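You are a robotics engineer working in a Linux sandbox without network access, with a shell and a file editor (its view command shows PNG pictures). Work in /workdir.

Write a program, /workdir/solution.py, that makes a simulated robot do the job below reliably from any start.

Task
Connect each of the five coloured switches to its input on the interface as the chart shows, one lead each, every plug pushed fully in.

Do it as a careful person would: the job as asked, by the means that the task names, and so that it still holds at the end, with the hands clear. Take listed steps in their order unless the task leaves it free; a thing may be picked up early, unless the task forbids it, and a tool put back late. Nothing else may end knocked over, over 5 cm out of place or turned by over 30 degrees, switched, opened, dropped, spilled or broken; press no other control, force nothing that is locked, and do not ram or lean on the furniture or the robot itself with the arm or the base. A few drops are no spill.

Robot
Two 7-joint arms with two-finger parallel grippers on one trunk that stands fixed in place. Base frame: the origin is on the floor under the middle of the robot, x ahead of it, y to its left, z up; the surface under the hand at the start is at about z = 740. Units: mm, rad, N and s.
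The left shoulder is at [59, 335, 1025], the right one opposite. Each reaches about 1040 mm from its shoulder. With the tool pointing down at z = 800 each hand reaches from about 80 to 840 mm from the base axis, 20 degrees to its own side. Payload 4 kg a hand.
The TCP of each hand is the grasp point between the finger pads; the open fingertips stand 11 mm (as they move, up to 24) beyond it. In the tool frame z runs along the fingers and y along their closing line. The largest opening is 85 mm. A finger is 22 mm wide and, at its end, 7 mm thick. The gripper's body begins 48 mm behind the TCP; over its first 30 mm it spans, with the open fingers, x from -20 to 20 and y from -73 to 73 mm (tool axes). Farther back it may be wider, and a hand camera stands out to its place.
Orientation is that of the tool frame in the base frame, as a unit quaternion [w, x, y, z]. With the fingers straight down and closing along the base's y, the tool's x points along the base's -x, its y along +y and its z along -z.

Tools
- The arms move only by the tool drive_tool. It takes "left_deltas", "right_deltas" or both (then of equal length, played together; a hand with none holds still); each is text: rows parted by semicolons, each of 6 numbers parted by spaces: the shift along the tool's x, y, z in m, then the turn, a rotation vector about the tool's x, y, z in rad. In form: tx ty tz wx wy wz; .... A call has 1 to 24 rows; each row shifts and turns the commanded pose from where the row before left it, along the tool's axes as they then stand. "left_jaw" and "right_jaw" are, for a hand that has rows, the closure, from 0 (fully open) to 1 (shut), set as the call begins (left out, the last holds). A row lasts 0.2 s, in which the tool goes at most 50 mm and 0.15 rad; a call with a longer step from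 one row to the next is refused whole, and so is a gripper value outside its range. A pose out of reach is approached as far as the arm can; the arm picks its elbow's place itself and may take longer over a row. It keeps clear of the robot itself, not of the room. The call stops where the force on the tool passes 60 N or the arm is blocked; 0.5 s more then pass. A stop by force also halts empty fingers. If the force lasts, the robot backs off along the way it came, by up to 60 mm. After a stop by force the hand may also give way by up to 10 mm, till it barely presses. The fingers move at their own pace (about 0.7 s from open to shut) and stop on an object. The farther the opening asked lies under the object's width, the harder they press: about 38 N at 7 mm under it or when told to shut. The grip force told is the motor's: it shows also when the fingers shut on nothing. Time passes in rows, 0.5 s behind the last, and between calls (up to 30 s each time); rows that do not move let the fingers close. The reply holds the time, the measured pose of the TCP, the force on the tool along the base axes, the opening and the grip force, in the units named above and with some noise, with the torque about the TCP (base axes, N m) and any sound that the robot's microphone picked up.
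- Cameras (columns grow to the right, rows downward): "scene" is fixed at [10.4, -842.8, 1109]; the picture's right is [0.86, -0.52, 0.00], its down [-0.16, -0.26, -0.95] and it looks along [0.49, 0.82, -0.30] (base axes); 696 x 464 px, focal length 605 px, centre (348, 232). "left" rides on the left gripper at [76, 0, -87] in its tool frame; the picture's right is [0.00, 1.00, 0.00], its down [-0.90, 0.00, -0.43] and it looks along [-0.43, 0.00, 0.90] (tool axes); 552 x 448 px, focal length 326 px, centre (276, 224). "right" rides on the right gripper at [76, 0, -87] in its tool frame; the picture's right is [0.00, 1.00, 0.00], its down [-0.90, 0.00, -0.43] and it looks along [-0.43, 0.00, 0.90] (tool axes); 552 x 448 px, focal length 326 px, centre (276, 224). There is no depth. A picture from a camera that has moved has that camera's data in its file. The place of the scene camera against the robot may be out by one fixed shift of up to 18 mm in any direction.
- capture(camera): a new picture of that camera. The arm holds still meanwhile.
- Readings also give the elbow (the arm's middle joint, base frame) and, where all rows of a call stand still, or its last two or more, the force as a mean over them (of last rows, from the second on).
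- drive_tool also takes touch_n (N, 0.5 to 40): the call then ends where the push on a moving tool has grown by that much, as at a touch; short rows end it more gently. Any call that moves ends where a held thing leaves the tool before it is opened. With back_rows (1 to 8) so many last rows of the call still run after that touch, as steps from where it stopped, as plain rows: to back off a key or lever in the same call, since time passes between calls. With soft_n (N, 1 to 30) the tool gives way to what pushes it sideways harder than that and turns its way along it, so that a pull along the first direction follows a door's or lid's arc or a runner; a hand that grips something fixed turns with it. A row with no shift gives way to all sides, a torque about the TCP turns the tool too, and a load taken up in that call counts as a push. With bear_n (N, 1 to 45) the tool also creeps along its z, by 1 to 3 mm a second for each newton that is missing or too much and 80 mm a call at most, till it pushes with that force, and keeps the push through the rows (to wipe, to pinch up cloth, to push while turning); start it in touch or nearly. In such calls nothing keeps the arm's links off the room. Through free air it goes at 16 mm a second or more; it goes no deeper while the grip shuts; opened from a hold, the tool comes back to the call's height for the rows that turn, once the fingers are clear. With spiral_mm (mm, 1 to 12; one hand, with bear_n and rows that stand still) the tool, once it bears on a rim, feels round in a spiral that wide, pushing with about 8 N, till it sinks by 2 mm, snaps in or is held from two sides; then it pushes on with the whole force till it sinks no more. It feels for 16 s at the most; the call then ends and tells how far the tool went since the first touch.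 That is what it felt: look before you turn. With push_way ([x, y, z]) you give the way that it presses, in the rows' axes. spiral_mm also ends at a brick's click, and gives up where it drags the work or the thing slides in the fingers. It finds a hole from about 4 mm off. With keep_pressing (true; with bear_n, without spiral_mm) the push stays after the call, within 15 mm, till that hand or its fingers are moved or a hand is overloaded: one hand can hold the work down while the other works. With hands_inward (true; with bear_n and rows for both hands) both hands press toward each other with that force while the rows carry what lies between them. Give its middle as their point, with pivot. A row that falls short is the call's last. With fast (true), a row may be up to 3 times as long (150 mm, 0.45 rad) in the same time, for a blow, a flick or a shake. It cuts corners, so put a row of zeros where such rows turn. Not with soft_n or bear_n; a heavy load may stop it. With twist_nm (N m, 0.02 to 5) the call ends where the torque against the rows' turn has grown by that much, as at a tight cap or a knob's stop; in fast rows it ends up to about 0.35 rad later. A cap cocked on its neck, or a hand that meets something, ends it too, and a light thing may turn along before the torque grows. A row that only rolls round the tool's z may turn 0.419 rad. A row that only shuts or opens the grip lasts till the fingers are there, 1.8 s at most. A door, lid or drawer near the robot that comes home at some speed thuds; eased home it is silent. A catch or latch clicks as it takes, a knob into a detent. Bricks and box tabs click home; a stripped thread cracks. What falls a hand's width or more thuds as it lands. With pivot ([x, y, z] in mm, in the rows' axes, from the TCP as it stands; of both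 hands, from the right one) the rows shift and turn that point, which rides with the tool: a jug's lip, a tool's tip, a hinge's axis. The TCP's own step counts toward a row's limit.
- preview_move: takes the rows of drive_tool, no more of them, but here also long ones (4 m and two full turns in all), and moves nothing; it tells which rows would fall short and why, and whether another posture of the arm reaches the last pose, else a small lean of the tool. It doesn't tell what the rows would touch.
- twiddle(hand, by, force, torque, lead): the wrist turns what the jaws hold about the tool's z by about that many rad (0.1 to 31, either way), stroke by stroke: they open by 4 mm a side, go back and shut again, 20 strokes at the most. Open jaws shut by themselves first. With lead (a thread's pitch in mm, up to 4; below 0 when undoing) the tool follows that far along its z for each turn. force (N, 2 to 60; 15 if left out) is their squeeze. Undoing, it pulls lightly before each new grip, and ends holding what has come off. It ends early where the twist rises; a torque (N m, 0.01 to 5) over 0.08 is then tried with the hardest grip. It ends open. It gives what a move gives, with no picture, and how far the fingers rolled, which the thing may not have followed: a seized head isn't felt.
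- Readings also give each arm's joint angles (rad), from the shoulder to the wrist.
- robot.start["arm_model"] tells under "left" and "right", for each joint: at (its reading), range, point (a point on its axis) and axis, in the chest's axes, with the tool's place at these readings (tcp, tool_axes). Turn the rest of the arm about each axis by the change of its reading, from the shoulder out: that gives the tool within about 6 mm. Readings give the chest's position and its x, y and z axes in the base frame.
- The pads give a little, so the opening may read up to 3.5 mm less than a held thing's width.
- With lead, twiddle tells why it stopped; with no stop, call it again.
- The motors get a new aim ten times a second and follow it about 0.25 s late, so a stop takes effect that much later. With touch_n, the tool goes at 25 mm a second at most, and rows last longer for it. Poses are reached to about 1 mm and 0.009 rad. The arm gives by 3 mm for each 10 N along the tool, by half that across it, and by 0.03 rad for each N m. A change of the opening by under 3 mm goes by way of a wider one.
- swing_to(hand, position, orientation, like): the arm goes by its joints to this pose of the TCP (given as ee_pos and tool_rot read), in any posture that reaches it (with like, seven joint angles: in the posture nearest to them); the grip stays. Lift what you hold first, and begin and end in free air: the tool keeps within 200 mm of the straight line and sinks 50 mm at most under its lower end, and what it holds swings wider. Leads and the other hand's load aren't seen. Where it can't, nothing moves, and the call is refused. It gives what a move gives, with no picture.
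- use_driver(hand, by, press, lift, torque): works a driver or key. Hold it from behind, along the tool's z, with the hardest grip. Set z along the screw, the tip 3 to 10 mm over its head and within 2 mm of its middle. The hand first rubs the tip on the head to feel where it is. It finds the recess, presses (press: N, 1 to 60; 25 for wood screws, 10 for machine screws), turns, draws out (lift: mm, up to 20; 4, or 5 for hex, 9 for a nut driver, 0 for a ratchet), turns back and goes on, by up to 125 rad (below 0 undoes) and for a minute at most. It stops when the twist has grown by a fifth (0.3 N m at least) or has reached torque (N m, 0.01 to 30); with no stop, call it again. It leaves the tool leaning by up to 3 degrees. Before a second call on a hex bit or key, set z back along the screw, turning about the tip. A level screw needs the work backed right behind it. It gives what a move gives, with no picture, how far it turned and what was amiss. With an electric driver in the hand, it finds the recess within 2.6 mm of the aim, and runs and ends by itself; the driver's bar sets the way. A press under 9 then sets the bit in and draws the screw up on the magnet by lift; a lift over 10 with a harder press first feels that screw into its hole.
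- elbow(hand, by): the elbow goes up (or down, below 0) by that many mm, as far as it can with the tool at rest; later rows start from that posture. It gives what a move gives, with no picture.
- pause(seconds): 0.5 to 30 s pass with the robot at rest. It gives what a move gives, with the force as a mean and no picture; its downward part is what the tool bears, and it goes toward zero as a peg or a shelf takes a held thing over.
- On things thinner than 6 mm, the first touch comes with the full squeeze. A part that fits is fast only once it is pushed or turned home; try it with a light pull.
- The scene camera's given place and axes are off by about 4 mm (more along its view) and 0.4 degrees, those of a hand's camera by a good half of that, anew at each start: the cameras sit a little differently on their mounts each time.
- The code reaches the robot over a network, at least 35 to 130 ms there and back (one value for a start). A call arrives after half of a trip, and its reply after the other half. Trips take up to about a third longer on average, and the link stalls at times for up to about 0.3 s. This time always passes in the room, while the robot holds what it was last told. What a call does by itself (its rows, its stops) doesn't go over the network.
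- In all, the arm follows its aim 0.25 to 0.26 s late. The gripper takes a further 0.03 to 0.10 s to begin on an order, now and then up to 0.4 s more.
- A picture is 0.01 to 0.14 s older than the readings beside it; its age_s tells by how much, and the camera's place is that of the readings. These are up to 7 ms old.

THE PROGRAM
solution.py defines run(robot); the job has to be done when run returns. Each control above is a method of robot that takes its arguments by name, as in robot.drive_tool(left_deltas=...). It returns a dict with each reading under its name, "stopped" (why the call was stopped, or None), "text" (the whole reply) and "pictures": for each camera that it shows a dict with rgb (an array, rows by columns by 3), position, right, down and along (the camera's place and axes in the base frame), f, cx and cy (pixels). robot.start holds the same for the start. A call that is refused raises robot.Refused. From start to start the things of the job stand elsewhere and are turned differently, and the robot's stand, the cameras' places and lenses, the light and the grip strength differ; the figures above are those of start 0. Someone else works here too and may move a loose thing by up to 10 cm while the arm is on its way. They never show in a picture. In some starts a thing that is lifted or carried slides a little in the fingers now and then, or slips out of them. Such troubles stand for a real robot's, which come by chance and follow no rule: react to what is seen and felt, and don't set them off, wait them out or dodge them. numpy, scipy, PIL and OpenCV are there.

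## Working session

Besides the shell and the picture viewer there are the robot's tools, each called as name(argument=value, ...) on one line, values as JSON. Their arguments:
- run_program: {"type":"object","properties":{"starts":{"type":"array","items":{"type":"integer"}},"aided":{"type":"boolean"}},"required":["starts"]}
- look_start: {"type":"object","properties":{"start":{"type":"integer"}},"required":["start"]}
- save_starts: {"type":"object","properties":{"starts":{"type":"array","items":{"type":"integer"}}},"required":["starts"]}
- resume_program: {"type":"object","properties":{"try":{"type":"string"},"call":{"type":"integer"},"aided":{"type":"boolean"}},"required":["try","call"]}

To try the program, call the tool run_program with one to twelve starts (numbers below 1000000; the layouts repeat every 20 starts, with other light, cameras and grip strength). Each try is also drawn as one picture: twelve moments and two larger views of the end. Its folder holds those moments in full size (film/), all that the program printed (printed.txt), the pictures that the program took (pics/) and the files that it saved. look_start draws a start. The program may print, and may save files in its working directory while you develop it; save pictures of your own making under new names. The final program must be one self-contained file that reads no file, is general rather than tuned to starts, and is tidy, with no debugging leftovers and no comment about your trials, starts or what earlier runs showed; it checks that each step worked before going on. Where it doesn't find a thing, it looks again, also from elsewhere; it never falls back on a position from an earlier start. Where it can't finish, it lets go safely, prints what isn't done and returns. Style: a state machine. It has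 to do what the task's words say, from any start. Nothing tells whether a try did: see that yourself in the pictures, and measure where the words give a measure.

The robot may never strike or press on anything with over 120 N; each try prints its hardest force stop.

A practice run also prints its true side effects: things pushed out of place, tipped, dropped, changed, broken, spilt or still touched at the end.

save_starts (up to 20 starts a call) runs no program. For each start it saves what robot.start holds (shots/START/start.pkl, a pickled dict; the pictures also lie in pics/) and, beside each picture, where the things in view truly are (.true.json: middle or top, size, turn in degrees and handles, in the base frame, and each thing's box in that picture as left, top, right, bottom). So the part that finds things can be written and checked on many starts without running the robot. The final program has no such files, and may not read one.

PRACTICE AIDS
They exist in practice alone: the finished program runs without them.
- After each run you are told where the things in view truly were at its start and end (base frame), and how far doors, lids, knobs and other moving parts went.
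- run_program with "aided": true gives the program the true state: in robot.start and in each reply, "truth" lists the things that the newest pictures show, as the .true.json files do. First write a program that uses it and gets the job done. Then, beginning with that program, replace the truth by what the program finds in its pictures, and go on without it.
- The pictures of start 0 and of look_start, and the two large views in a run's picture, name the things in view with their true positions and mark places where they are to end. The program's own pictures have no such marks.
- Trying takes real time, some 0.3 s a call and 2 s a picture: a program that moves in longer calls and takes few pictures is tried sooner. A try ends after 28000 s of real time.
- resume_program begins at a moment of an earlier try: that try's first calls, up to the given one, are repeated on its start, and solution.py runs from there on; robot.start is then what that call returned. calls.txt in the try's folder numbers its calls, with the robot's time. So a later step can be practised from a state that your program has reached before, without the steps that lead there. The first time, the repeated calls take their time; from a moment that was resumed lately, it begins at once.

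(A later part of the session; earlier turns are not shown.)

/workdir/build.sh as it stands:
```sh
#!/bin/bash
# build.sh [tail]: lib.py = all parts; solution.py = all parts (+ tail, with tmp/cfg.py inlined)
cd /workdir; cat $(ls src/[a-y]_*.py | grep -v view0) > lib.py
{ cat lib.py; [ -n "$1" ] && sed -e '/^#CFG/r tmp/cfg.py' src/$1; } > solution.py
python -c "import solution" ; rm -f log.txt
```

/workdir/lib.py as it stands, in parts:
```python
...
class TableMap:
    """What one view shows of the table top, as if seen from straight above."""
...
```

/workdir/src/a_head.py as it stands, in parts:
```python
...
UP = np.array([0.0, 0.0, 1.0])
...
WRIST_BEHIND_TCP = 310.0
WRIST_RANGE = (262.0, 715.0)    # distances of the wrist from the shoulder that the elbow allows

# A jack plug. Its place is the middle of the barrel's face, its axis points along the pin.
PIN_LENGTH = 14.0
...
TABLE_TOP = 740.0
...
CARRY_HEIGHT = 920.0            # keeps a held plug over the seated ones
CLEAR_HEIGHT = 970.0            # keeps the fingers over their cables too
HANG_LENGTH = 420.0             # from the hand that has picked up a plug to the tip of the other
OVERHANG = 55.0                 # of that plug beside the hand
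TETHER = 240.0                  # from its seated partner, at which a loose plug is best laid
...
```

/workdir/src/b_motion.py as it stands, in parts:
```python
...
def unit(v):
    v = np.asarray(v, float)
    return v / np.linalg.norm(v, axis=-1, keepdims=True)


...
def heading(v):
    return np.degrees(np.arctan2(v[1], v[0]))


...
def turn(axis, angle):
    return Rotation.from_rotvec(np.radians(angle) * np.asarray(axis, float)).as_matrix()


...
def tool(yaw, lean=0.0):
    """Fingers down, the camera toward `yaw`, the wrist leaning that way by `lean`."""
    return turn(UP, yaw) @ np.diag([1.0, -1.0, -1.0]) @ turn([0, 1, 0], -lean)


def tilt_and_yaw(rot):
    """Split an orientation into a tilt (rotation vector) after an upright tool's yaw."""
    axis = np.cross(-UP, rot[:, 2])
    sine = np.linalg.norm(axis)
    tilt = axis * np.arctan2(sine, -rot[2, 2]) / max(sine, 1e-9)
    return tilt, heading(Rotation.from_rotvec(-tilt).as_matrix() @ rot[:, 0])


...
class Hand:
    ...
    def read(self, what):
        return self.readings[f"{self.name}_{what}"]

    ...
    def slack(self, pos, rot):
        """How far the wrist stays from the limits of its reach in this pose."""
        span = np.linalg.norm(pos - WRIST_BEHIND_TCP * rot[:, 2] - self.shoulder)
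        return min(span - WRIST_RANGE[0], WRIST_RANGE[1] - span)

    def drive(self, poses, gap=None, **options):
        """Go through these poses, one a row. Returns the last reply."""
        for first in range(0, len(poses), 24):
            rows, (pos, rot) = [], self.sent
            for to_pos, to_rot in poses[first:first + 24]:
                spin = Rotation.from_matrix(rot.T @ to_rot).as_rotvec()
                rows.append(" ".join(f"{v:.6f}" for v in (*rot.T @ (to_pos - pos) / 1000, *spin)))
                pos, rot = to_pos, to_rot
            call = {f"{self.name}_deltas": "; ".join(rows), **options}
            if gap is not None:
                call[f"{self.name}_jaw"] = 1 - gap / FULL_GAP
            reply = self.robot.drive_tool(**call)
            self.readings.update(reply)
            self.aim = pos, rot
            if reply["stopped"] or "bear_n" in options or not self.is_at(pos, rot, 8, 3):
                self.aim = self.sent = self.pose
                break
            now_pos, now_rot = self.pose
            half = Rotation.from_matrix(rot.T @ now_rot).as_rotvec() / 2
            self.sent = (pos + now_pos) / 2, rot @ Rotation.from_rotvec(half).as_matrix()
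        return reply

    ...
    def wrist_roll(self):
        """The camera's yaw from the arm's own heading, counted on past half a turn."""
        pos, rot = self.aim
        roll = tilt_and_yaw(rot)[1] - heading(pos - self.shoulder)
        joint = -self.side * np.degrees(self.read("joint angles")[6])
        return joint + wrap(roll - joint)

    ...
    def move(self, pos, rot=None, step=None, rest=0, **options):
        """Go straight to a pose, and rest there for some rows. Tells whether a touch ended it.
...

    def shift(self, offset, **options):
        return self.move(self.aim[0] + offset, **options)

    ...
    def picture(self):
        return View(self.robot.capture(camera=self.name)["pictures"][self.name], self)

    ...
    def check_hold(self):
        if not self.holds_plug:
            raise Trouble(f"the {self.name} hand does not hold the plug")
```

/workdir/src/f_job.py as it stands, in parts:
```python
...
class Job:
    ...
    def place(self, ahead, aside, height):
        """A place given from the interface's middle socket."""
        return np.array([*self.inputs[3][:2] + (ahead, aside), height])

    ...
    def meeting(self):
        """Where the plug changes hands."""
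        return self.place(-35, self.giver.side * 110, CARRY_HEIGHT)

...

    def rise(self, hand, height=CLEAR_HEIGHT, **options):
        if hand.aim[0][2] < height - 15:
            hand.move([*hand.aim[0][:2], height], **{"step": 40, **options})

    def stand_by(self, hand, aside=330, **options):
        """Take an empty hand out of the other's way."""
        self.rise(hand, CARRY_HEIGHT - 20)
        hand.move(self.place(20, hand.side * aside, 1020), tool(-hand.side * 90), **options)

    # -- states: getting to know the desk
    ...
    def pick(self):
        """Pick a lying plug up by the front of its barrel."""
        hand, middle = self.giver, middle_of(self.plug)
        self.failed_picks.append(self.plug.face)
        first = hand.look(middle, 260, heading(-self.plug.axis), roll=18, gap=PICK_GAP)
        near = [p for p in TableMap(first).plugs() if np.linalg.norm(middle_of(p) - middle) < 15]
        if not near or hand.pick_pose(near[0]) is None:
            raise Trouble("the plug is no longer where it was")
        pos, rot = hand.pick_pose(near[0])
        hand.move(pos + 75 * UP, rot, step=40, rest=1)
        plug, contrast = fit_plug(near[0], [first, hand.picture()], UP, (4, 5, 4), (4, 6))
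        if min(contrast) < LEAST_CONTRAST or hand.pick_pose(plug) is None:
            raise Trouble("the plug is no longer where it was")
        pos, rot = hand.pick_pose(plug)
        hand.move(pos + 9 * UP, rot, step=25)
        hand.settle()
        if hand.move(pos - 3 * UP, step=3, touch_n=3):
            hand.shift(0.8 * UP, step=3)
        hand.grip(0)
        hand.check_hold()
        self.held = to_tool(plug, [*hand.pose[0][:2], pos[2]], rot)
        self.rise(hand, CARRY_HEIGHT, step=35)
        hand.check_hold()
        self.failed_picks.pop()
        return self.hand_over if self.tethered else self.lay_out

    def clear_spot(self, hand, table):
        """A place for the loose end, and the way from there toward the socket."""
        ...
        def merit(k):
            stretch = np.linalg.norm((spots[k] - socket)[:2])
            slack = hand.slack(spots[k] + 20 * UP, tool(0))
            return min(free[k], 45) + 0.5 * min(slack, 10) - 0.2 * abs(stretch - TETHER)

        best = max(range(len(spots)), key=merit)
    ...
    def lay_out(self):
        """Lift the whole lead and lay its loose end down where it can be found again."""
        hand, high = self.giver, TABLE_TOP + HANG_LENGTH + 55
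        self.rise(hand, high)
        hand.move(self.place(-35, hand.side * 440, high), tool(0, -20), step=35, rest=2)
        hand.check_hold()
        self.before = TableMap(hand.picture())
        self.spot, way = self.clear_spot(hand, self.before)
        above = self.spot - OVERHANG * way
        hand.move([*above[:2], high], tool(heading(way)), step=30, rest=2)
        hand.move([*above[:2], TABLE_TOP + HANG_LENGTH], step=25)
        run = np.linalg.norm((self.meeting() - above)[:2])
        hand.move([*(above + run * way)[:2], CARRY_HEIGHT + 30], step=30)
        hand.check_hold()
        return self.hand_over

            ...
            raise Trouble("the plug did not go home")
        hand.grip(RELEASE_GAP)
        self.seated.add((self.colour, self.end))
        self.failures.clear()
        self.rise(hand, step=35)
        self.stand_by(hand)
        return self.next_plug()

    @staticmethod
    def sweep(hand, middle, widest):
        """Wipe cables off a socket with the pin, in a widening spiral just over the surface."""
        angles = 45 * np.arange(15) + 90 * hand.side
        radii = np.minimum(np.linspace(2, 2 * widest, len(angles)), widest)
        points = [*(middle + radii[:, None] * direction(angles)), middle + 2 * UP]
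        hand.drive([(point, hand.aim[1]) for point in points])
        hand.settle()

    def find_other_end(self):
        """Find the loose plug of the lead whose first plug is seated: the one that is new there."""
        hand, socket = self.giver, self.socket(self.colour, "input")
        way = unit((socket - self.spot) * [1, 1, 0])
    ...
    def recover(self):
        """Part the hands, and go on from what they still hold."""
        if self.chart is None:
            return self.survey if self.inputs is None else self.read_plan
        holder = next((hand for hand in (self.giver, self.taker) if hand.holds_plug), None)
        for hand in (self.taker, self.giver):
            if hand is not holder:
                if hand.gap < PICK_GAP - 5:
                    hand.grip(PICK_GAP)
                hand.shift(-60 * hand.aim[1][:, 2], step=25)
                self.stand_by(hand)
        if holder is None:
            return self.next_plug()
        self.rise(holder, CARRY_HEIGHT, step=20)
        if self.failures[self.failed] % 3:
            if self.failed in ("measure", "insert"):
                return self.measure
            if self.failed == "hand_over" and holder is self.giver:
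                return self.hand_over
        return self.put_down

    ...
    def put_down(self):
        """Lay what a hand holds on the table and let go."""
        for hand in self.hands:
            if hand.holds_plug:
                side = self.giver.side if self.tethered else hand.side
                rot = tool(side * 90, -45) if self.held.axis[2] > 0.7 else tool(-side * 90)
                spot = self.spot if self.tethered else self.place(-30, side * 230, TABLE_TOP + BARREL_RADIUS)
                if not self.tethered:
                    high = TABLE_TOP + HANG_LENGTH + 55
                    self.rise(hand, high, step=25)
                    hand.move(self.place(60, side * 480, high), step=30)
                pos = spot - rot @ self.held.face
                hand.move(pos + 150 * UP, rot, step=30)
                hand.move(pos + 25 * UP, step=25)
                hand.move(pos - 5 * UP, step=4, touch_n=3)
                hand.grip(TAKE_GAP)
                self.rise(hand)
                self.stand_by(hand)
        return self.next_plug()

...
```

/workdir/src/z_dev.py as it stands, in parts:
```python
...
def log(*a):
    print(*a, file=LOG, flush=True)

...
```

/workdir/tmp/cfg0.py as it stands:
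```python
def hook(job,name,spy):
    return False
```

```bash
cd /workdir && python - <<'E'
p='src/a_head.py'; s=open(p).read()
s=s.replace('''WRIST_RANGE = (262.0, 715.0)    # distances of the wrist from the shoulder that the elbow allows
''','''WRIST_RANGE = (262.0, 715.0)    # distances of the wrist from the shoulder that the elbow allows
WRIST_OUT = 420.0               # from the shoulder's axis; any nearer, a raised arm may flip over
''')
open(p,'w').write(s)

p='src/b_motion.py'; s=open(p).read()
s=s.replace('''    def drive(self, poses, gap=None, **options):''','''    def outward(self, pos, rot):
        """That orientation, tipped so that the wrist stays well out from the shoulder."""
        radial = (pos - self.shoulder) * [1, 1, 0]
        sine = np.clip((WRIST_OUT - np.linalg.norm(radial)) / WRIST_BEHIND_TCP, 0, 0.5)
        return turn(unit(np.cross(UP, radial)), np.degrees(np.arcsin(sine))) @ rot

    def drive(self, poses, gap=None, **options):''')
s=s.replace('''    def shift(self, offset, **options):''','''    def straighten(self):
        """Bring the elbow back over the arm if it has wandered round the shoulder."""
        joints, (pos, rot) = np.array(self.read("joint angles")), self.aim
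        if joints[1] > 0 and abs(joints[2]) < 1.0 and np.abs(joints[::2]).max() < 2.9:
            return
        swing, roll = -self.side * np.radians([heading(pos - self.shoulder), self.wrist_roll()])
        try:
            self.readings.update(self.robot.swing_to(
                hand=self.name, position=pos.tolist(),
                orientation=np.roll(Rotation.from_matrix(rot).as_quat(), 1).tolist(),
                like=[float(q) for q in (swing, 0.4, 0, joints[3], 0, 1.2, np.clip(roll, -2.8, 2.8))]))
        except self.robot.Refused:
            self.readings.update(self.robot.elbow(hand=self.name, by=150))
        self.aim = self.sent = self.pose

    def shift(self, offset, **options):''')
open(p,'w').write(s)

p='src/f_job.py'; s=open(p).read()
s=s.replace('''        hand.move(self.place(20, hand.side * aside, 1020), tool(-hand.side * 90), **options)
''','''        pos = self.place(20, hand.side * aside, 1020)
        hand.move(pos, hand.outward(pos, tool(-hand.side * 90)))
        hand.straighten()

    def lift_lead(self, hand):
        """Lift a lead by one plug until it hangs free, well to the side of the work."""
        pos = np.array([*hand.aim[0][:2], HANG_HEIGHT])
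        hand.move(pos, hand.outward(pos, tool(tilt_and_yaw(hand.aim[1])[1])), step=35)
        pos = self.place(0, hand.side * 440, HANG_HEIGHT)
        hand.move([hand.shoulder[0] + WRIST_OUT, *pos[1:]], tool(0), step=35, rest=2)
        hand.check_hold()
''')
s=s.replace('def stand_by(self, hand, aside=330, **options):','def stand_by(self, hand, aside=330):')
s=s.replace('''    def rise(self, hand, height=CLEAR_HEIGHT, **options):
        if hand.aim[0][2] < height - 15:
            hand.move([*hand.aim[0][:2], height], **{"step": 40, **options})
''','''    @staticmethod
    def rise(hand, height=CLEAR_HEIGHT, step=40):
        if hand.aim[0][2] < height - 15:
            hand.move([*hand.aim[0][:2], height], step=step)
''')
s=s.replace('''        hand, high = self.giver, TABLE_TOP + HANG_LENGTH + 55
        self.rise(hand, high)
        hand.move(self.place(-35, hand.side * 440, high), tool(0, -20), step=35, rest=2)
        hand.check_hold()
        self.before = TableMap(hand.picture())
        self.spot, way = self.clear_spot(hand, self.before)
        above = self.spot - OVERHANG * way
        hand.move([*above[:2], high], tool(heading(way)), step=30, rest=2)
        hand.move([*above[:2], TABLE_TOP + HANG_LENGTH], step=25)
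        run = np.linalg.norm((self.meeting() - above)[:2])
        hand.move([*(above + run * way)[:2], CARRY_HEIGHT + 30], step=30)
''','''        hand = self.giver
        self.lift_lead(hand)
        self.before = TableMap(hand.picture())
        self.spot, way = self.clear_spot(hand, self.before)
        above, rot = np.array([*(self.spot - OVERHANG * way)[:2], HANG_HEIGHT]), tool(heading(way))
        hand.move(above, hand.outward(above, rot), step=30, rest=2)
        hand.move([*above[:2], TABLE_TOP + HANG_LENGTH], step=25)
        run = np.linalg.norm((self.meeting() - above)[:2])
        hand.move([*(above + run * way)[:2], CARRY_HEIGHT + 30], rot, step=30)
''')
s=s.replace('''        self.rise(hand, CARRY_HEIGHT, step=35)
        hand.check_hold()
        self.failed_picks.pop()''','''        self.rise(hand, CARRY_HEIGHT, step=35)
        hand.straighten()
        hand.check_hold()
        self.failed_picks.pop()''')
s=s.replace('''        self.rise(holder, CARRY_HEIGHT, step=20)
''','''        self.rise(holder, CARRY_HEIGHT, step=20)
        holder.straighten()
''')
s=s.replace('''        for hand in (self.taker, self.giver):
            if hand is not holder:
''','''        for hand in (self.taker, self.giver):
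            if self.failed == "recover" and hand.aim[0][2] > CARRY_HEIGHT - 40:
                hand.straighten()
            if hand is not holder:
''')
s=s.replace('''                if not self.tethered:
                    high = TABLE_TOP + HANG_LENGTH + 55
                    self.rise(hand, high, step=25)
                    hand.move(self.place(60, side * 480, high), step=30)
''','''                if not self.tethered and not self.failures["put_down"]:
                    self.lift_lead(hand)
''')
open(p,'w').write(s)
p='src/a_head.py'; s=open(p).read()
s=s.replace('OVERHANG = 55.0','HANG_HEIGHT = TABLE_TOP + HANG_LENGTH + 55\nOVERHANG = 55.0')
open(p,'w').write(s)
E
grep -n "step=" src/f_job.py | grep rise; sed -n '/def put_down/,/def finish/p' src/f_job.py
```

```text
88:    def rise(hand, height=CLEAR_HEIGHT, step=40):
196:        self.rise(hand, CARRY_HEIGHT, step=35)
289:        self.rise(hand, step=35)
352:        self.rise(holder, CARRY_HEIGHT, step=20)
387:        self.rise(self.giver, step=35)
    def put_down(self):
        """Lay what a hand holds on the table and let go."""
        for hand in self.hands:
            if hand.holds_plug:
                side = self.giver.side if self.tethered else hand.side
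                rot = tool(side * 90, -45) if self.held.axis[2] > 0.7 else tool(-side * 90)
                spot = self.spot if self.tethered else self.place(-30, side * 230, TABLE_TOP + BARREL_RADIUS)
                if not self.tethered and not self.failures["put_down"]:
                    self.lift_lead(hand)
                pos = spot - rot @ self.held.face
                hand.move(pos + 150 * UP, rot, step=30)
                hand.move(pos + 25 * UP, step=25)
                hand.move(pos - 5 * UP, step=4, touch_n=3)
                hand.grip(TAKE_GAP)
                self.rise(hand)
                self.stand_by(hand)
        return self.next_plug()

    def finish(self):
```

```bash
cd /workdir && cat > tmp/cfg.py <<'E'
RESUME=('013_start39',43)
def hook(job,name,spy):
    return name=='measure' and job.colour=='blue'
E
./build.sh z_dev.py
```

```text
(no output)
```

resume_program(try="013_start39", call=43)

```text
start 39: the program ran to its end; ended at 231 s after 94 calls; force stops 0; side effects: sw lead2 a is still touched; picture: runs/014_start39/film.png
truly, at the start (base frame, mm): jack lead middle [592.0, 388.0, 742.0]; jack plug middle [480.0, 429.0, 746.0], turned 69.0 degrees; jack plug middle [473.0, 390.0, 746.0], turned 44.0 degrees; jack lead middle [417.0, 261.0, 742.0]; jack plug middle [337.0, 350.0, 746.0], turned 41.0 degrees; jack plug middle [312.0, 318.0, 746.0], turned 15.0 degrees; jack lead middle [455.0, 190.0, 754.0]; jack plug middle [341.0, 220.0, 746.0], turned 83.0 degrees; jack plug middle [338.0, 180.0, 746.0], turned -40.0 degrees; jack lead middle [591.0, -375.0, 742.0]; jack plug middle [483.0, -324.0, 746.0], turned 64.0 degrees; jack plug middle [472.0, -362.0, 746.0], turned 39.0 degrees; jack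 lead middle [485.0, -428.0, 742.0]; jack plug middle [366.0, -417.0, 746.0], turned 84.0 degrees; jack plug middle [369.0, -457.0, 746.0], turned 59.0 degrees; blue access switch middle [592.0, -105.0, 780.0], slid to -0.0 (shut 0.0, open 3.0)
truly, at the end (base frame, mm): jack lead middle [592.0, 388.0, 742.0]; jack plug middle [480.0, 429.0, 746.0], turned 69.0 degrees; jack plug middle [473.0, 390.0, 746.0], turned 44.0 degrees; jack lead middle [399.0, 56.0, 832.0]; jack plug middle [378.0, 82.0, 928.0], turned -174.0 degrees; jack plug middle [396.0, 209.0, 746.0], turned -174.0 degrees; jack lead middle [447.0, -120.0, 793.0]; jack plug middle [508.0, -190.0, 775.0], turned -145.0 degrees; jack plug middle [414.0, -20.0, 785.0], turned 180.0 degrees; jack lead middle [591.0, -375.0, 742.0]; jack plug middle [483.0, -324.0, 746.0], turned 64.0 degrees; jack plug middle [472.0, -362.0, 746.0], turned 39.0 degrees; jack lead middle [485.0, -428.0, 742.0]; jack plug middle [366.0, -417.0, 746.0], turned 84.0 degrees; jack plug middle [369.0, -457.0, 746.0], turned 59.0 degrees; yellow access switch middle [592.0, 65.0, 780.0], slid to -0.0 (shut 0.0, open 3.0)
truly, parts that move: blue access switch slides from 0 (shut) to 3 (open) mm: -0 at the start, -0 to -0 on the way, -0 at the end; green access switch slides from 0 (shut) to 3 (open) mm: -0 at the start, -0 to -0 on the way, -0 at the end; white access switch slides from 0 (shut) to 3 (open) mm: -0 at the start, -0 to -0 on the way, -0 at the end; yellow access switch slides from 0 (shut) to 3 (open) mm: -0 at the start, -0 to -0 on the way, -0 at the end; red access switch slides from 0 (shut) to 3 (open) mm: -0 at the start, -0 to -0 on the way, -0 at the end
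lay_out: the left hand did not get to [ 328.  358. 1215.]
put_down: the left hand did not get to [ 327.  358. 1215.]
not done: the red lead's input plug is not in; the red lead's switch plug is not in; the yellow lead's input plug is not in; the yellow lead's switch plug is not in; the green lead's input plug is not in; the green lead's switch plug is not in; the blue lead's input plug is not in; the blue lead's switch plug is not in
seated 2 calls 137 real 312
```

```bash
cd /workdir; grep -E "^==| l \[|!!|capture left" runs/014*/log.txt | sed -E 's/ held.*spot//; s/F \[[^]]*\] gap [0-9.]+ [0-9]+//; s/\{.*//' | cut -c1-110
```

```text
== measure @43 real 0 white input [354. 220. 746.]
  [45] t80 l [376.8 166.9 914.5]  q [ 2.  -1.3  1.7  2.1  0.4  0.8  1. ]   
  [46] capture left
  [47] t81 l [ 434.8  311.2 1019.3]  q [ 2.3 -0.7  1.7  1.6  0.6  1.6  0.9]   
  [48] t88 l [ 434.8  310.  1020.3]  q [ 0.   0.3 -0.   1.6  0.   1.4  1.5]   
== insert @48 real 28 white input [354. 220. 746.]
== find_other_end @55 real 69 white switch [354. 220. 746.]
  [56] t108 l [360.2 249.8 987.7]  q [-0.   0.1 -0.1  2.  -0.2  1.1  1.6]   
  [57] capture left
== pick @57 real 73 white switch [354. 220. 746.]
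  [58] t112 l [318.6 217.5 907. ]  q [ 0.1 -0.  -0.2  2.4 -0.1  0.4  1.2]   
  [59] capture left
  [60] t114 l [359.6 184.2 838.6]  q [ 0.3  0.4 -0.2  2.2  0.1  0.6  0.9]   
  [61] capture left
  [62] t116 l [360.6 185.9 771.6]  q [ 0.4  0.6 -0.1  2.2  0.2  0.4  0.8]   
  [63] t117 l [361.5 185.1 763.8]  q [ 0.4  0.6 -0.1  2.2  0.2  0.3  0.8] 
  [64] t118 l [360.3 184.6 763.9]  q [ 0.4  0.6 -0.1  2.2  0.2  0.3  0.8]   
  [65] t119 l [361.7 185.1 764.9]  q [ 0.4  0.6 -0.1  2.2  0.2  0.3  0.8]   
  [66] t121 l [361.2 185.1 919.2]  q [ 0.3  0.2 -0.2  2.1  0.1  0.9  0.9]   
== hand_over @66 real 91 white switch [354. 220. 746.]
  [67] t123 l [379.  104.4 934.7]  q [-0.4  0.4 -0.5  2.2 -0.9  0.7  2.2]   
  [72] t128 l [377.9 104.1 933.7]  q [-0.4  0.4 -0.5  2.2 -0.9  0.7  2.3]   
  [73] t129 l [378.1 140.  968. ]  q [-0.5  0.3 -0.5  2.2 -0.8  0.9  2.2]   
== measure @73 real 105 white switch [354. 220. 746.]
  [75] t134 l [377.7 166.6 913.6]  q [-0.5  0.7 -0.4  2.1 -0.8  1.   2.2]   
  [76] capture left
  [77] t136 l [ 433.6  308.4 1019.2]  q [-0.1  0.3 -0.2  1.6  0.1  1.4  1.4]   
== insert @77 real 118 white switch [354. 220. 746.]
== choose_lead @85 real 153 white input [354. 220. 746.]
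  [86] t154 l [ 433.9  307.8 1039. ]  q [-0.3  0.2 -0.2  1.7 -0.1  1.3  1.7]   
  [87] capture left
== pick @87 real 158 blue input [354. 220. 746.]
  [88] t158 l [300.  346.5 911.2]  q [-0.2 -0.  -0.2  2.4  0.2  0.7  0.5]   
  [89] capture left
  [90] t162 l [326.1 356.8 840.5]  q [-0.3  0.3 -0.2  2.4  0.1  0.5  0.6]   
  [91] capture left
  [92] t163 l [327.7 359.3 769.4]  q [-0.2  0.5 -0.1  2.4  0.2  0.2  0.6]   
  [93] t164 l [328.2 358.5 768.4]  q [-0.2  0.5 -0.1  2.4  0.2  0.2  0.5]   
  [94] t165 l [327.5 358.4 763.9]  q [-0.2  0.6 -0.1  2.4  0.2  0.2  0.5] 
  [95] t166 l [327.7 357.4 764.7]  q [-0.2  0.5 -0.1  2.4  0.2  0.2  0.5]   
  [96] t167 l [327.5 358.4 765. ]  q [-0.2  0.5 -0.1  2.4  0.2  0.2  0.5]   
  [97] t168 l [327.7 359.4 920.1]  q [-0.3  0.1 -0.3  2.2  0.   0.8  0.7]   
== lay_out @97 real 179 blue input [354. 220. 746.]
  [98] t171 l [ 326.8  358.3 1171.3]  q [-0.   0.2  0.1  1.3  0.   2.1  0.8]   
  [99] t172 l [ 326.9  358.4 1171.1]  q [-0.   0.2  0.1  1.3  0.   2.   0.8]   
  [100] t173 l [ 326.9  358.4 1171.2]  q [-0.   0.2  0.1  1.3  0.   2.   0.8]   
  !! Trouble('the left hand did not get to [ 328.  358. 1215.]')
== recover @100 real 190 blue input [354. 220. 746.]
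== put_down @102 real 193 blue input [354. 220. 746.]
  [103] t176 l [ 325.9  358.2 1171. ]  q [-0.   0.2  0.1  1.3  0.   2.   0.8]   
  [104] t176 l [ 325.9  358.1 1172.1]  q [-0.   0.2  0.1  1.3  0.   2.1  0.8]   
  [105] t177 l [ 326.   358.1 1172. ]  q [-0.   0.2  0.1  1.3  0.   2.1  0.8]   
  !! Trouble('the left hand did not get to [ 327.  358. 1215.]')
== recover @105 real 197 blue input [354. 220. 746.]
== put_down @107 real 200 blue input [354. 220. 746.]
  [108] t182 l [384.2 205.8 914.4]  q [ 0.2  0.3 -0.2  2.   0.1  0.8  1.1]   
  [109] t184 l [382.7 211.9 789.8]  q [ 0.2  0.5 -0.1  2.2  0.2  0.4  1.1]   
  [110] t186 l [384.6 210.3 764.8]  q [ 0.3  0.6 -0.1  2.2  0.2  0.3  1. ] 
  [111] t187 l [384.8 210.5 764.8]  q [ 0.3  0.6 -0.1  2.2  0.2  0.4  1. ]   
  [112] t189 l [383.3 210.1 969.2]  q [ 0.1  0.2 -0.2  1.9  0.1  1.   1.2]   
  [113] t190 l [ 436.3  311.6 1018.6]  q [-0.1  0.3 -0.1  1.6  0.   1.4  1.5]   
== choose_lead @113 real 223 blue input [354. 220. 746.]
  [114] t191 l [ 434.7  308.3 1040.4]  q [-0.2  0.2 -0.1  1.7 -0.2  1.3  1.7]   
  [115] capture left
== pick @115 real 228 blue input [354. 220. 746.]
  [116] t194 l [368.6 281.2 900.1]  q [-0.9  0.3 -0.9  2.3 -0.2  0.6  2.5]   
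  [117] capture left
  [118] t199 l [384.1 218.2 840.7]  q [ 0.   0.4 -0.4  2.1  0.3  0.6  1.6]   
  [119] capture left
  [120] t200 l [384.1 216.8 771.5]  q [ 0.1  0.6 -0.3  2.2  0.4  0.4  1.5]   
  [121] t202 l [384.5 215.7 763.8]  q [ 0.2  0.6 -0.2  2.2  0.4  0.4  1.5] 
  [122] t203 l [384.7 215.7 763.8]  q [ 0.2  0.6 -0.2  2.2  0.4  0.4  1.5]   
  [123] t204 l [384.7 215.8 764.9]  q [ 0.2  0.6 -0.2  2.2  0.4  0.4  1.5]   
  [124] t206 l [384.3 216.1 920.8]  q [-0.1  0.3 -0.5  2.   0.2  0.9  1.7]   
== lay_out @124 real 252 blue input [354. 220. 746.]
  [125] t208 l [ 384.7  216.1 1207.3]  q [ 0.2  0.3 -0.2  1.1  0.1  2.1  1.8]   
  [126] t213 l [ 479.   421.2 1211. ]  q [ 0.1  0.3  0.5  1.  -0.2  1.9  0.3]   
  [127] capture left
  [128] t218 l [ 418.4  315.8 1213.2]  q [ 0.1  0.3  0.1  1.  -0.   2.   1.7]   
  [129] t219 l [ 418.7  314.4 1159.4]  q [ 0.1  0.3  0.1  1.2 -0.   1.9  1.6]   
  [130] t222 l [399.3  87.8 948.2]  q [ 0.6  0.4 -0.1  1.8  0.   1.   1. ]   
== hand_over @130 real 293 blue input [414. 260. 746.]
  [131] t224 l [378.8 103.  934.2]  q [-0.4  0.4 -0.6  2.2 -0.9  0.7  2.2]   
  [136] t230 l [378.9 103.  934.3]  q [-0.4  0.4 -0.6  2.2 -0.9  0.7  2.2]   
  [137] t230 l [378.9 139.2 969.4]  q [-0.5  0.3 -0.5  2.1 -0.8  0.9  2.2]   
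== measure @137 real 312 blue input [414. 260. 746.]
```

```bash
cd /workdir && python - <<'E'
p='src/a_head.py'; s=open(p).read()
s=s.replace('WRIST_OUT = 420.0 ','WRIST_OUT = 390.0 ').replace('HANG_LENGTH + 55','HANG_LENGTH + 45')
open(p,'w').write(s)
p='src/b_motion.py'; s=open(p).read()
a=s.index('    def outward('); b=s.index('    def drive(')
s=s[:a]+'''    def outward(self, pos):
        """That place, moved ahead as far as it takes to keep the upper arm off the vertical."""
        least = self.shoulder[0] + np.sqrt(max(WRIST_OUT ** 2 - (pos[1] - self.shoulder[1]) ** 2, 0))
        return np.array([max(pos[0], least), *pos[1:]])

'''+s[b:]
open(p,'w').write(s)
p='src/f_job.py'; s=open(p).read()
s=s.replace('''        pos = self.place(20, hand.side * aside, 1020)
        hand.move(pos, hand.outward(pos, tool(-hand.side * 90)))
''','''        hand.move(hand.outward(self.place(20, hand.side * aside, 1020)), tool(-hand.side * 90))
''')
s=s.replace('''        pos = np.array([*hand.aim[0][:2], HANG_HEIGHT])
        hand.move(pos, hand.outward(pos, tool(tilt_and_yaw(hand.aim[1])[1])), step=35)
        pos = self.place(0, hand.side * 440, HANG_HEIGHT)
        hand.move([hand.shoulder[0] + WRIST_OUT, *pos[1:]], tool(0), step=35, rest=2)
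''','''        pos, rot = np.array([*hand.aim[0][:2], HANG_HEIGHT]), tool(tilt_and_yaw(hand.aim[1])[1])
        while hand.slack(pos, rot) < 40:
            pos += 10 * unit((hand.shoulder - pos) * [1, 1, 0])
        hand.move(hand.outward(pos), rot, step=35)
        hand.move(hand.outward(self.place(-15, hand.side * 440, HANG_HEIGHT)), tool(0), step=35, rest=2)
''')
s=s.replace('''        above, rot = np.array([*(self.spot - OVERHANG * way)[:2], HANG_HEIGHT]), tool(heading(way))
        hand.move(above, hand.outward(above, rot), step=30, rest=2)
''','''        above = self.spot - OVERHANG * way
        hand.move([*above[:2], HANG_HEIGHT], tool(heading(way)), step=30, rest=2)
''')
s=s.replace("CARRY_HEIGHT + 30], rot, step=30)\n","CARRY_HEIGHT + 30], step=30)\n        hand.straighten()\n")
s=s.replace('''            slack = hand.slack(spots[k] + 20 * UP, tool(0))
            return min(free[k], 45) + 0.5 * min(slack, 10) - 0.2 * abs(stretch - TETHER)
''','''            cramped = max(hand.outward(spots[k])[0] - spots[k][0] - 50, 0)
            return min(free[k], 45) - 0.2 * (cramped + abs(stretch - TETHER))
''')
open(p,'w').write(s)
E
cp tmp/cfg0.py tmp/cfg.py; ./build.sh z_dev.py; sed -n '/def lift_lead/,/# -- states/p;/def clear_spot/,/def hand_over/p' src/f_job.py
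```

```text
    def lift_lead(self, hand):
        """Lift a lead by one plug until it hangs free, well to the side of the work."""
        pos, rot = np.array([*hand.aim[0][:2], HANG_HEIGHT]), tool(tilt_and_yaw(hand.aim[1])[1])
        while hand.slack(pos, rot) < 40:
            pos += 10 * unit((hand.shoulder - pos) * [1, 1, 0])
        hand.move(hand.outward(pos), rot, step=35)
        hand.move(hand.outward(self.place(-15, hand.side * 440, HANG_HEIGHT)), tool(0), step=35, rest=2)
        hand.check_hold()

    # -- states: getting to know the desk
    def clear_spot(self, hand, table):
        """A place for the loose end, and the way from there toward the socket."""
        socket = self.socket(self.colour, "input")
        spots = np.array([self.place(ahead, hand.side * aside, TABLE_TOP + BARREL_RADIUS)
                          for ahead in range(-90, 61, 10) for aside in range(200, 341, 10)])
        ways = unit((socket - [20, 0, 0] - spots) * [1, 1, 0])
        trails = spots[:, None] + ways[:, None] * np.arange(0, 61, 15)[:, None]
        free = np.minimum(table.clearance(trails), self.room(trails)).min(1)

        def merit(k):
            stretch = np.linalg.norm((spots[k] - socket)[:2])
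            cramped = max(hand.outward(spots[k])[0] - spots[k][0] - 50, 0)
            return min(free[k], 45) - 0.2 * (cramped + abs(stretch - TETHER))

        best = max(range(len(spots)), key=merit)
        return spots[best], ways[best]

    def lay_out(self):
        """Lift the whole lead and lay its loose end down where it can be found again."""
        hand = self.giver
        self.lift_lead(hand)
        self.before = TableMap(hand.picture())
        self.spot, way = self.clear_spot(hand, self.before)
        above = self.spot - OVERHANG * way
        hand.move([*above[:2], HANG_HEIGHT], tool(heading(way)), step=30, rest=2)
        hand.move([*above[:2], TABLE_TOP + HANG_LENGTH], step=25)
        run = np.linalg.norm((self.meeting() - above)[:2])
        hand.move([*(above + run * way)[:2], CARRY_HEIGHT + 30], step=30)
        hand.straighten()
        hand.check_hold()
        return self.hand_over

    def hand_over(self):
```

run_program(starts=[22,37])

```text
start 22: the program ran to its end; ended at 830 s after 450 calls; force stops 0; side effects: none; picture: runs/015_start22/film.png
truly, at the start (base frame, mm): jack lead middle [422.0, 413.0, 742.0]; jack plug middle [316.0, 467.0, 746.0], turned 62.0 degrees; jack plug middle [304.0, 429.0, 746.0], turned 37.0 degrees; jack lead middle [447.0, 325.0, 742.0]; jack plug middle [343.0, 376.0, 746.0], turned 58.0 degrees; jack plug middle [327.0, 339.0, 746.0], turned 44.0 degrees; jack lead middle [627.0, 301.0, 742.0]; jack plug middle [509.0, 282.0, 746.0], turned 93.0 degrees; jack plug middle [522.0, 244.0, 746.0], turned 74.0 degrees; jack lead middle [572.0, -303.0, 743.0]; jack plug middle [453.0, -321.0, 746.0], turned 107.0 degrees; jack plug middle [467.0, -358.0, 746.0],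 turned -110.0 degrees; jack lead middle [484.0, -337.0, 742.0]; jack plug middle [374.0, -383.0, 746.0], turned 103.0 degrees; jack plug middle [395.0, -417.0, 746.0], turned -1.0 degrees; red access switch middle [592.0, 150.0, 780.0], slid to -0.0 (shut 0.0, open 3.0)
truly, at the end (base frame, mm): jack lead middle [444.0, -17.0, 808.0]; jack plug middle [508.0, -20.0, 775.0], turned -149.0 degrees; jack plug middle [414.0, 60.0, 785.0], turned 174.0 degrees; jack lead middle [445.0, -116.0, 793.0]; jack plug middle [508.0, -190.0, 775.0], turned 156.0 degrees; jack plug middle [414.0, -20.0, 785.0], turned 171.0 degrees; jack lead middle [453.0, -25.0, 806.0]; jack plug middle [414.0, 20.0, 785.0], turned 178.0 degrees; jack plug middle [508.0, -105.0, 775.0], turned 16.0 degrees; jack lead middle [439.0, 20.0, 811.0]; jack plug middle [414.0, -100.0, 787.0], turned 179.0 degrees; jack plug middle [508.0, 150.0, 775.0], turned -175.0 degrees; jack lead middle [448.0, -16.0, 819.0]; jack plug middle [414.0, -60.0, 785.0], turned -179.0 degrees; jack plug middle [508.0, 65.0, 775.0], turned 155.0 degrees; red access switch middle [592.0, 150.0, 780.0], slid to -0.0 (shut 0.0, open 3.0)
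truly, parts that move: red access switch slides from 0 (shut) to 3 (open) mm: -0 at the start, -0 to -0 on the way, -0 at the end; white access switch slides from 0 (shut) to 3 (open) mm: -0 at the start, -0 to -0 on the way, -0 at the end; green access switch slides from 0 (shut) to 3 (open) mm: -0 at the start, -0 to -0 on the way, -0 at the end; blue access switch slides from 0 (shut) to 3 (open) mm: -0 at the start, -0 to -0 on the way, -0 at the end; yellow access switch slides from 0 (shut) to 3 (open) mm: -0 at the start, -0 to -0 on the way, -0 at the end
chart: {'green': 1, 'blue': 2, 'white': 3, 'yellow': 4, 'red': 5}
insert: the plug did not go home
measure: the held plug was not made out
measure: the held plug was not made out
measure: the held plug was not made out
pick: the left hand does not hold the plug
insert: the plug did not go home
all five switches are connected
seated 10 calls 450 real 1932

start 37: the program ran to its end; ended at 1064 s after 607 calls; force stops 0; side effects: none; picture: runs/015_start37/film.png
truly, at the start (base frame, mm): jack lead middle [595.0, 237.0, 742.0]; jack plug middle [482.0, 276.0, 746.0], turned 70.0 degrees; jack plug middle [476.0, 236.0, 746.0], turned 45.0 degrees; jack lead middle [424.0, 139.0, 742.0]; jack plug middle [317.0, 147.0, 746.0], turned 61.0 degrees; jack plug middle [306.0, 108.0, 746.0], turned 57.0 degrees; jack lead middle [424.0, 61.0, 742.0]; jack plug middle [343.0, 51.0, 746.0], turned 43.0 degrees; jack plug middle [324.0, 16.0, 746.0], turned 37.0 degrees; jack lead middle [543.0, -382.0, 742.0]; jack plug middle [431.0, -335.0, 746.0], turned 74.0 degrees; jack plug middle [426.0, -374.0, 746.0], turned 68.0 degrees; jack lead middle [436.0, -398.0, 742.0]; jack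 plug middle [334.0, -350.0, 746.0], turned 101.0 degrees; jack plug middle [354.0, -384.0, 746.0], turned 83.0 degrees; red access switch middle [592.0, 50.0, 780.0], slid to -0.0 (shut 0.0, open 3.0)
truly, at the end (base frame, mm): jack lead middle [453.0, -92.0, 809.0]; jack plug middle [508.0, -120.0, 775.0], turned -164.0 degrees; jack plug middle [414.0, -40.0, 785.0], turned 179.0 degrees; jack lead middle [487.0, -152.0, 790.0]; jack plug middle [508.0, -205.0, 775.0], turned 14.0 degrees; jack plug middle [414.0, -80.0, 784.0], turned 179.0 degrees; jack lead middle [501.0, -166.0, 797.0]; jack plug middle [414.0, -120.0, 785.0], turned 177.0 degrees; jack plug middle [508.0, -290.0, 775.0], turned 137.0 degrees; jack lead middle [481.0, -119.0, 804.0]; jack plug middle [414.0, -160.0, 785.0], turned 178.0 degrees; jack plug middle [508.0, -35.0, 775.0], turned 98.0 degrees; jack lead middle [448.0, -70.0, 805.0]; jack plug middle [512.0, 30.0, 770.0], turned 99.0 degrees; red access switch middle [592.0, 50.0, 780.0], slid to -0.0 (shut 0.0, open 3.0); white access switch middle [592.0, -290.0, 780.0], slid to -0.0 (shut 0.0, open 3.0)
truly, parts that move: red access switch slides from 0 (shut) to 3 (open) mm: -0 at the start, -0 to -0 on the way, -0 at the end; blue access switch slides from 0 (shut) to 3 (open) mm: -0 at the start, -0 to -0 on the way, -0 at the end; yellow access switch slides from 0 (shut) to 3 (open) mm: -0 at the start, -0 to -0 on the way, -0 at the end; green access switch slides from 0 (shut) to 3 (open) mm: -0 at the start, -0 to -0 on the way, -0 at the end; white access switch slides from 0 (shut) to 3 (open) mm: -0 at the start, -0 to -0 on the way, -0 at the end
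chart: {'green': 1, 'blue': 2, 'white': 3, 'yellow': 4, 'red': 5}
insert: the plug did not go home
the loose end of the red lead cannot be picked up; starting that lead again
the loose end of the red lead cannot be picked up; starting that lead again
insert: the plug did not go home
the loose end of the red lead cannot be picked up; starting that lead again
choose_lead: no free lead was found
pick: the plug is no longer where it was
choose_lead: no free lead was found
choose_lead: no free lead was found
recover: the right hand did not get to [ 413. -809. 1099.]
recover: the right hand did not get to [ 409. -814. 1145.]
recover: the right hand did not get to [ 402. -814. 1174.]
recover: the right hand did not get to [ 400. -812. 1183.]
recover: the right hand did not get to [ 396. -809. 1197.]
recover: the right hand did not get to [ 394. -808. 1205.]
recover: the right hand did not get to [ 388. -806. 1219.]
recover: the right hand did not get to [ 384. -804. 1234.]
not done: the red lead's input plug is not in; the red lead's switch plug is not in
seated 8 calls 607 real 2443
```

```bash
cd /workdir; cat > tmp/s2.sh <<'E'
#!/bin/bash
# one line per plug: pick fit contrast, measure, push; plus troubles and sounds
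for f in /workdir/runs/$1*/log.txt; do echo "## $f"; grep -E "^==|!!|fit |push face|heard|stopped|left the" $f | grep -v -E "touch_n.: 3|bear_n" | sed -E 's/ held .*//; s/ real [0-9]+//; s/gap ([0-9.]+) ([0-9]+) q \[[^]]*\]/g\1/; s/ +/ /g; s/fit \[([^]]*)\] yaw (-?[0-9]+) rise [-0-9.]+ moved \[([^]]*)\] turned ([0-9.]+) c/d[\3] t\4 c/; s/push face-socket/push/; s/ (True|False) \[.*(-[0-9.]+|[0-9.]+)\].\]/ \1/' | awk '/^== (pick|recover|inspect)/{printf "\n%s%s %s %s", $2,$3,$4,$5; next}/^==/{printf " > %s%s", substr($2,1,7),$3; next}{printf "%s", $0}' | cut -c1-${2:-420}; echo; done
E
chmod +x tmp/s2.sh; tmp/s2.sh 015
```

```text
## /workdir/runs/015_start22/log.txt
 > survey@0 > read_pl@17 > choose_@19
pick@21 white input d[-0.7 0.3 -1. ] t0.2 c [0.45, 0.45] > lay_out@30 > hand_ov@36 > measure@42 d[-0.2 -1.3 1.3] t0.6 c [0.73] > insert@47 push [0.2 0.4 0.3] True > find_ot@55
pick@57 white switch d[ 0. -0.6 1. ] t1.4 c [0.51, 0.44] > hand_ov@65 > measure@71 d[-1. 1.6 -1.6] t10.7 c [0.72] > insert@75 push [-2.2 0.2 -6.7] False !! Trouble('the plug did not go home')
recover@80 white switch > measure@83 d[-7.2 0.8 -0.7] t7.4 c [-0.0] d[-6.1 1.6 -1.6] t12.1 c [-0.03, 0.02] d[-1.8 -1. 1. ] t9.8 c [-0.04, -0.01, 0.08] d[-0.1 -1.3 1.3] t9.6 c [-0.07, -0.03, 0.09, 0.04] !! Trouble('the
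recover@92 white switch > measure@94 d[-6.5 0.9 -0.9] t5.9 c [-0.01] d[-6.4 0.1 -0.1] t18.0 c [-0.01, 0.03] d[-0.3 -1.3 1.3] t9.7 c [-0.04, 0.03, 0.1] d[ 0.8 -1.4 1.4] t10.1 c [-0.06, -0.03, 0.11, 0.01] !! Trouble('the
recover@103 white switch > measure@105 d[-5.4 0.7 -0.7] t1.3 c [-0.01] d[-6.5 0.1 -0. ] t11.2 c [-0.0, 0.02] d[-2.4 -0.9 0.9] t9.3 c [-0.03, -0.01, 0.09] d[ 0.6 -1.5 1.5] t10.3 c [-0.07, -0.09, 0.07, 0.01] !! Trouble('the
recover@114 white switch > put_dow@116 > find_ot@122
pick@124 white switch d[ 0.4 0.1 -0.8] t1.6 c [0.4, 0.41] !! Trouble('the left hand does not hold the plug')
recover@132 white switch > find_ot@138
pick@140 white switch d[-0.4 0.2 -1.2] t2.5 c [0.39, 0.38] > hand_ov@150 > measure@157 d[-1. -1.2 1.2] t2.1 c [0.76] > insert@161 push [-0.5 0.1 1.5] True > choose_@168
pick@170 blue input d[ 0.4 -0.1 -0.6] t2.5 c [0.52, 0.42] > lay_out@179 > hand_ov@185 > measure@191 d[ 0.1 -1.4 1.4] t2.4 c [0.73] > insert@195 push [-0. 0.4 0.5] True > find_ot@202
pick@204 blue switch d[ 0. 0.1 -0.5] t1.0 c [0.52, 0.42] > hand_ov@213 > measure@219 d[-0.8 -1.3 1.3] t1.2 c [0.76] > insert@223 push [-0.3 0.4 1.2] True > choose_@232
pick@236 green input d[-1.2 0.3 -2.7] t0.6 c [0.47, 0.51] > lay_out@245 > hand_ov@251 > measure@258 d[-2.4 -1.3 1.3] t1.5 c [0.73] > insert@262 push [0.4 0.4 0.5] True > find_ot@269
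pick@271 green switch d[ 0.1 -0.1 0.1] t1.8 c [0.53, 0.37] > hand_ov@280 > measure@286 d[-0.6 -1.4 1.4] t8.2 c [0.75] > insert@290 push [-0.1 0.1 0.6] True > choose_@298
pick@304 yellow input d[-0.1 -0. -0.1] t1.1 c [0.58, 0.5] > lay_out@313 > hand_ov@319 > measure@325 d[-0.2 -0. -0. ] t0.7 c [0.73] > insert@329 push [ 0.1 0.2 -1.2] True > find_ot@336
pick@338 yellow switch d[-0.3 0.1 -0.8] t0.4 c [0.52, 0.36] > hand_ov@348 > measure@355 d[-0.9 0.7 0.7] t4.9 c [0.77] > insert@359 push [-0.4 0.3 -1. ] True > choose_@366
pick@368 red input d[-0.2 0.3 -0.3] t1.7 c [0.57, 0.46] > lay_out@378 > hand_ov@384 > measure@390 d[ 0.1 -0.1 -0.1] t1.3 c [0.72] > insert@394 push [-0.3 0.3 1.3] False !! Trouble('the plug did not go home')
recover@398 red input > measure@401 d[1.2 0.2 0.2] t3.7 c [0.74] > insert@405 push [0.2 0.2 1.6] True > find_ot@413
pick@415 red switch d[-0.5 -0.1 -1.4] t0.5 c [0.6, 0.38] > hand_ov@425 > measure@432 d[-0.3 -0.3 -0.3] t0.2 c [0.77] > insert@436 push [ 0.3 0.3 -0.6] True > choose_@443
inspect@443 red input > finish@448 > put_dow@448

## /workdir/runs/015_start37/log.txt
 > survey@0 > read_pl@17 > choose_@19
pick@21 white input d[-0. 0.2 -0.7] t0.5 c [0.62, 0.51] > lay_out@31 > hand_ov@37 > measure@45 d[ 0.6 -0.2 0.2] t0.4 c [0.71] > insert@49 push [0. 0.3 0.1] True > find_ot@56
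pick@58 white switch d[-0.1 0. 0.2] t0.5 c [0.62, 0.51] > hand_ov@66 > measure@73 d[ 0.2 -0.6 0.6] t0.1 c [0.74] > insert@78 push [-1.1 1.5 0.1] True > choose_@87
pick@89 blue input d[-0.3 0.1 -0.2] t0.4 c [0.61, 0.55] > lay_out@99 > hand_ov@105 > measure@112 d[-0.4 -0.8 0.8] t0.4 c [0.72] > insert@116 push [ 0.5 -0.4 0.3] True > find_ot@124
pick@126 blue switch d[0. 0. 0.1] t1.4 c [0.61, 0.45] > hand_ov@136 > measure@143 d[ 0.8 -0.1 0.1] t6.4 c [0.54] d[ 1. -0.1 0.2] t7.9 c [0.52, 0.6] > insert@149 push [-4.3 -0.4 4.4] False !! Trouble('the plug did not go home')
recover@154 blue switch > measure@157 d[ 3.6 -1.4 1.3] t2.3 c [0.46] d[ 3.6 -1.2 1.2] t1.9 c [0.46, 0.38] > insert@163 push [-0.3 0.6 0.3] True > choose_@172
pick@174 green input d[-0.1 0.1 -0.5] t0.2 c [0.58, 0.48] > lay_out@184 > hand_ov@190 > measure@197 d[ 0.2 -0.2 0.2] t0.3 c [0.72] > insert@201 push [ 1.3 -0.9 -0.2] True > find_ot@209
pick@211 green switch d[-0.3 0. 1. ] t0.5 c [0.6, 0.39] > hand_ov@220 > measure@227 d[ 1. -1. 1.] t5.3 c [0.68] > insert@231 push [-0.3 -0.4 0.4] True > choose_@240
pick@246 yellow input d[-0.2 1.1 -1.7] t2.2 c [0.48, 0.44] > lay_out@256 > hand_ov@262 > measure@269 d[0.9 0.8 0.8] t2.5 c [0.71] > insert@273 push [0.6 0.5 0.1] True > find_ot@281
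pick@283 yellow switch d[-0.4 -0.1 -0.5] t2.5 c [0.52, 0.4] > hand_ov@293 > measure@301 d[0.2 0.1 0.1] t2.3 c [0.73] > insert@305 push [ 0.2 -1.6 0.3] True > choose_@313
pick@315 red input d[-0.7 0. -0.6] t1.1 c [0.48, 0.42] > lay_out@325 > hand_ov@331 > measure@338 d[-0.3 1.2 1.2] t0.9 c [0.71] > insert@342 push [0.5 0.7 0.1] True [348] t613 l [ 413.4 -200.7 966.8] F [ 0. -0.1 -0.1] g24.3 ['heard: pop'] [349] t616 l [ 436.2 209.4 1018.4] F [ 0.5 -0.5 0.4] g24.3 ['heard: thud'] > find_ot@349 > unplug@355 > put_dow@360 > choose_@360
pick@366 red input d[ 0.2 -0.2 0.7] t1.9 c [0.61, 0.48] > lay_out@376 > hand_ov@382 > measure@389 d[ 0.2 -0.2 0.2] t2.1 c [0.7] > insert@393 push [ 0.5 1.3 -0.1] True > find_ot@401 > unplug@407 [414] t727 r [ 414.9 -200.9 848.7] F [ 0.3 -0.1 -0.3] g12.2 ['heard: pop'] > put_dow@414 > choose_@422
pick@424 red input d[-0.7 -0.2 -0.9] t1.2 c [0.47, 0.43] > lay_out@434 > hand_ov@440 > measure@446 d[-0.1 0.4 0.4] t0.7 c [0.72] > insert@450 push [ 0.8 1.1 -0.3] True [456] t806 l [ 412.5 -200.4 969.7] F [-1. -0.7 -0.3] g24.9 ['heard: pop'] > find_ot@457
pick@461 red switch d[ 0.4 -0.2 -1.3] t0.3 c [0.49, 0.42] > hand_ov@472 > measure@479 d[ 1.6 -0.1 -0.1] t1.9 c [0.75] > insert@483 push [ -1.2 -13.3 -2. ] False !! Trouble('the plug did not go home')
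recover@488 red switch > find_ot@494 > unplug@500 > put_dow@505 > choose_@505 !! Trouble('no free lead was found')
recover@513 red input > choose_@519
pick@529 red input !! Trouble('the plug is no longer where it was')
recover@531 red input > choose_@536 !! Trouble('no free lead was found')
recover@556 red input > choose_@560 !! Trouble('no free lead was found')
recover@581 red input !! Trouble('the right hand did not get to [ 413. -809. 1099.]')
recover@584 red input !! Trouble('the right hand did not get to [ 409. -814. 1145.]')
recover@587 red input !! Trouble('the right hand did not get to [ 402. -814. 1174.]')
recover@590 red input !! Trouble('the right hand did not get to [ 400. -812. 1183.]')
recover@593 red input !! Trouble('the right hand did not get to [ 396. -809. 1197.]')
recover@596 red input !! Trouble('the right hand did not get to [ 394. -808. 1205.]')
recover@599 red input !! Trouble('the right hand did not get to [ 388. -806. 1219.]')
recover@602 red input !! Trouble('the right hand did not get to [ 384. -804. 1234.]') > finish@605 > put_dow@605
```

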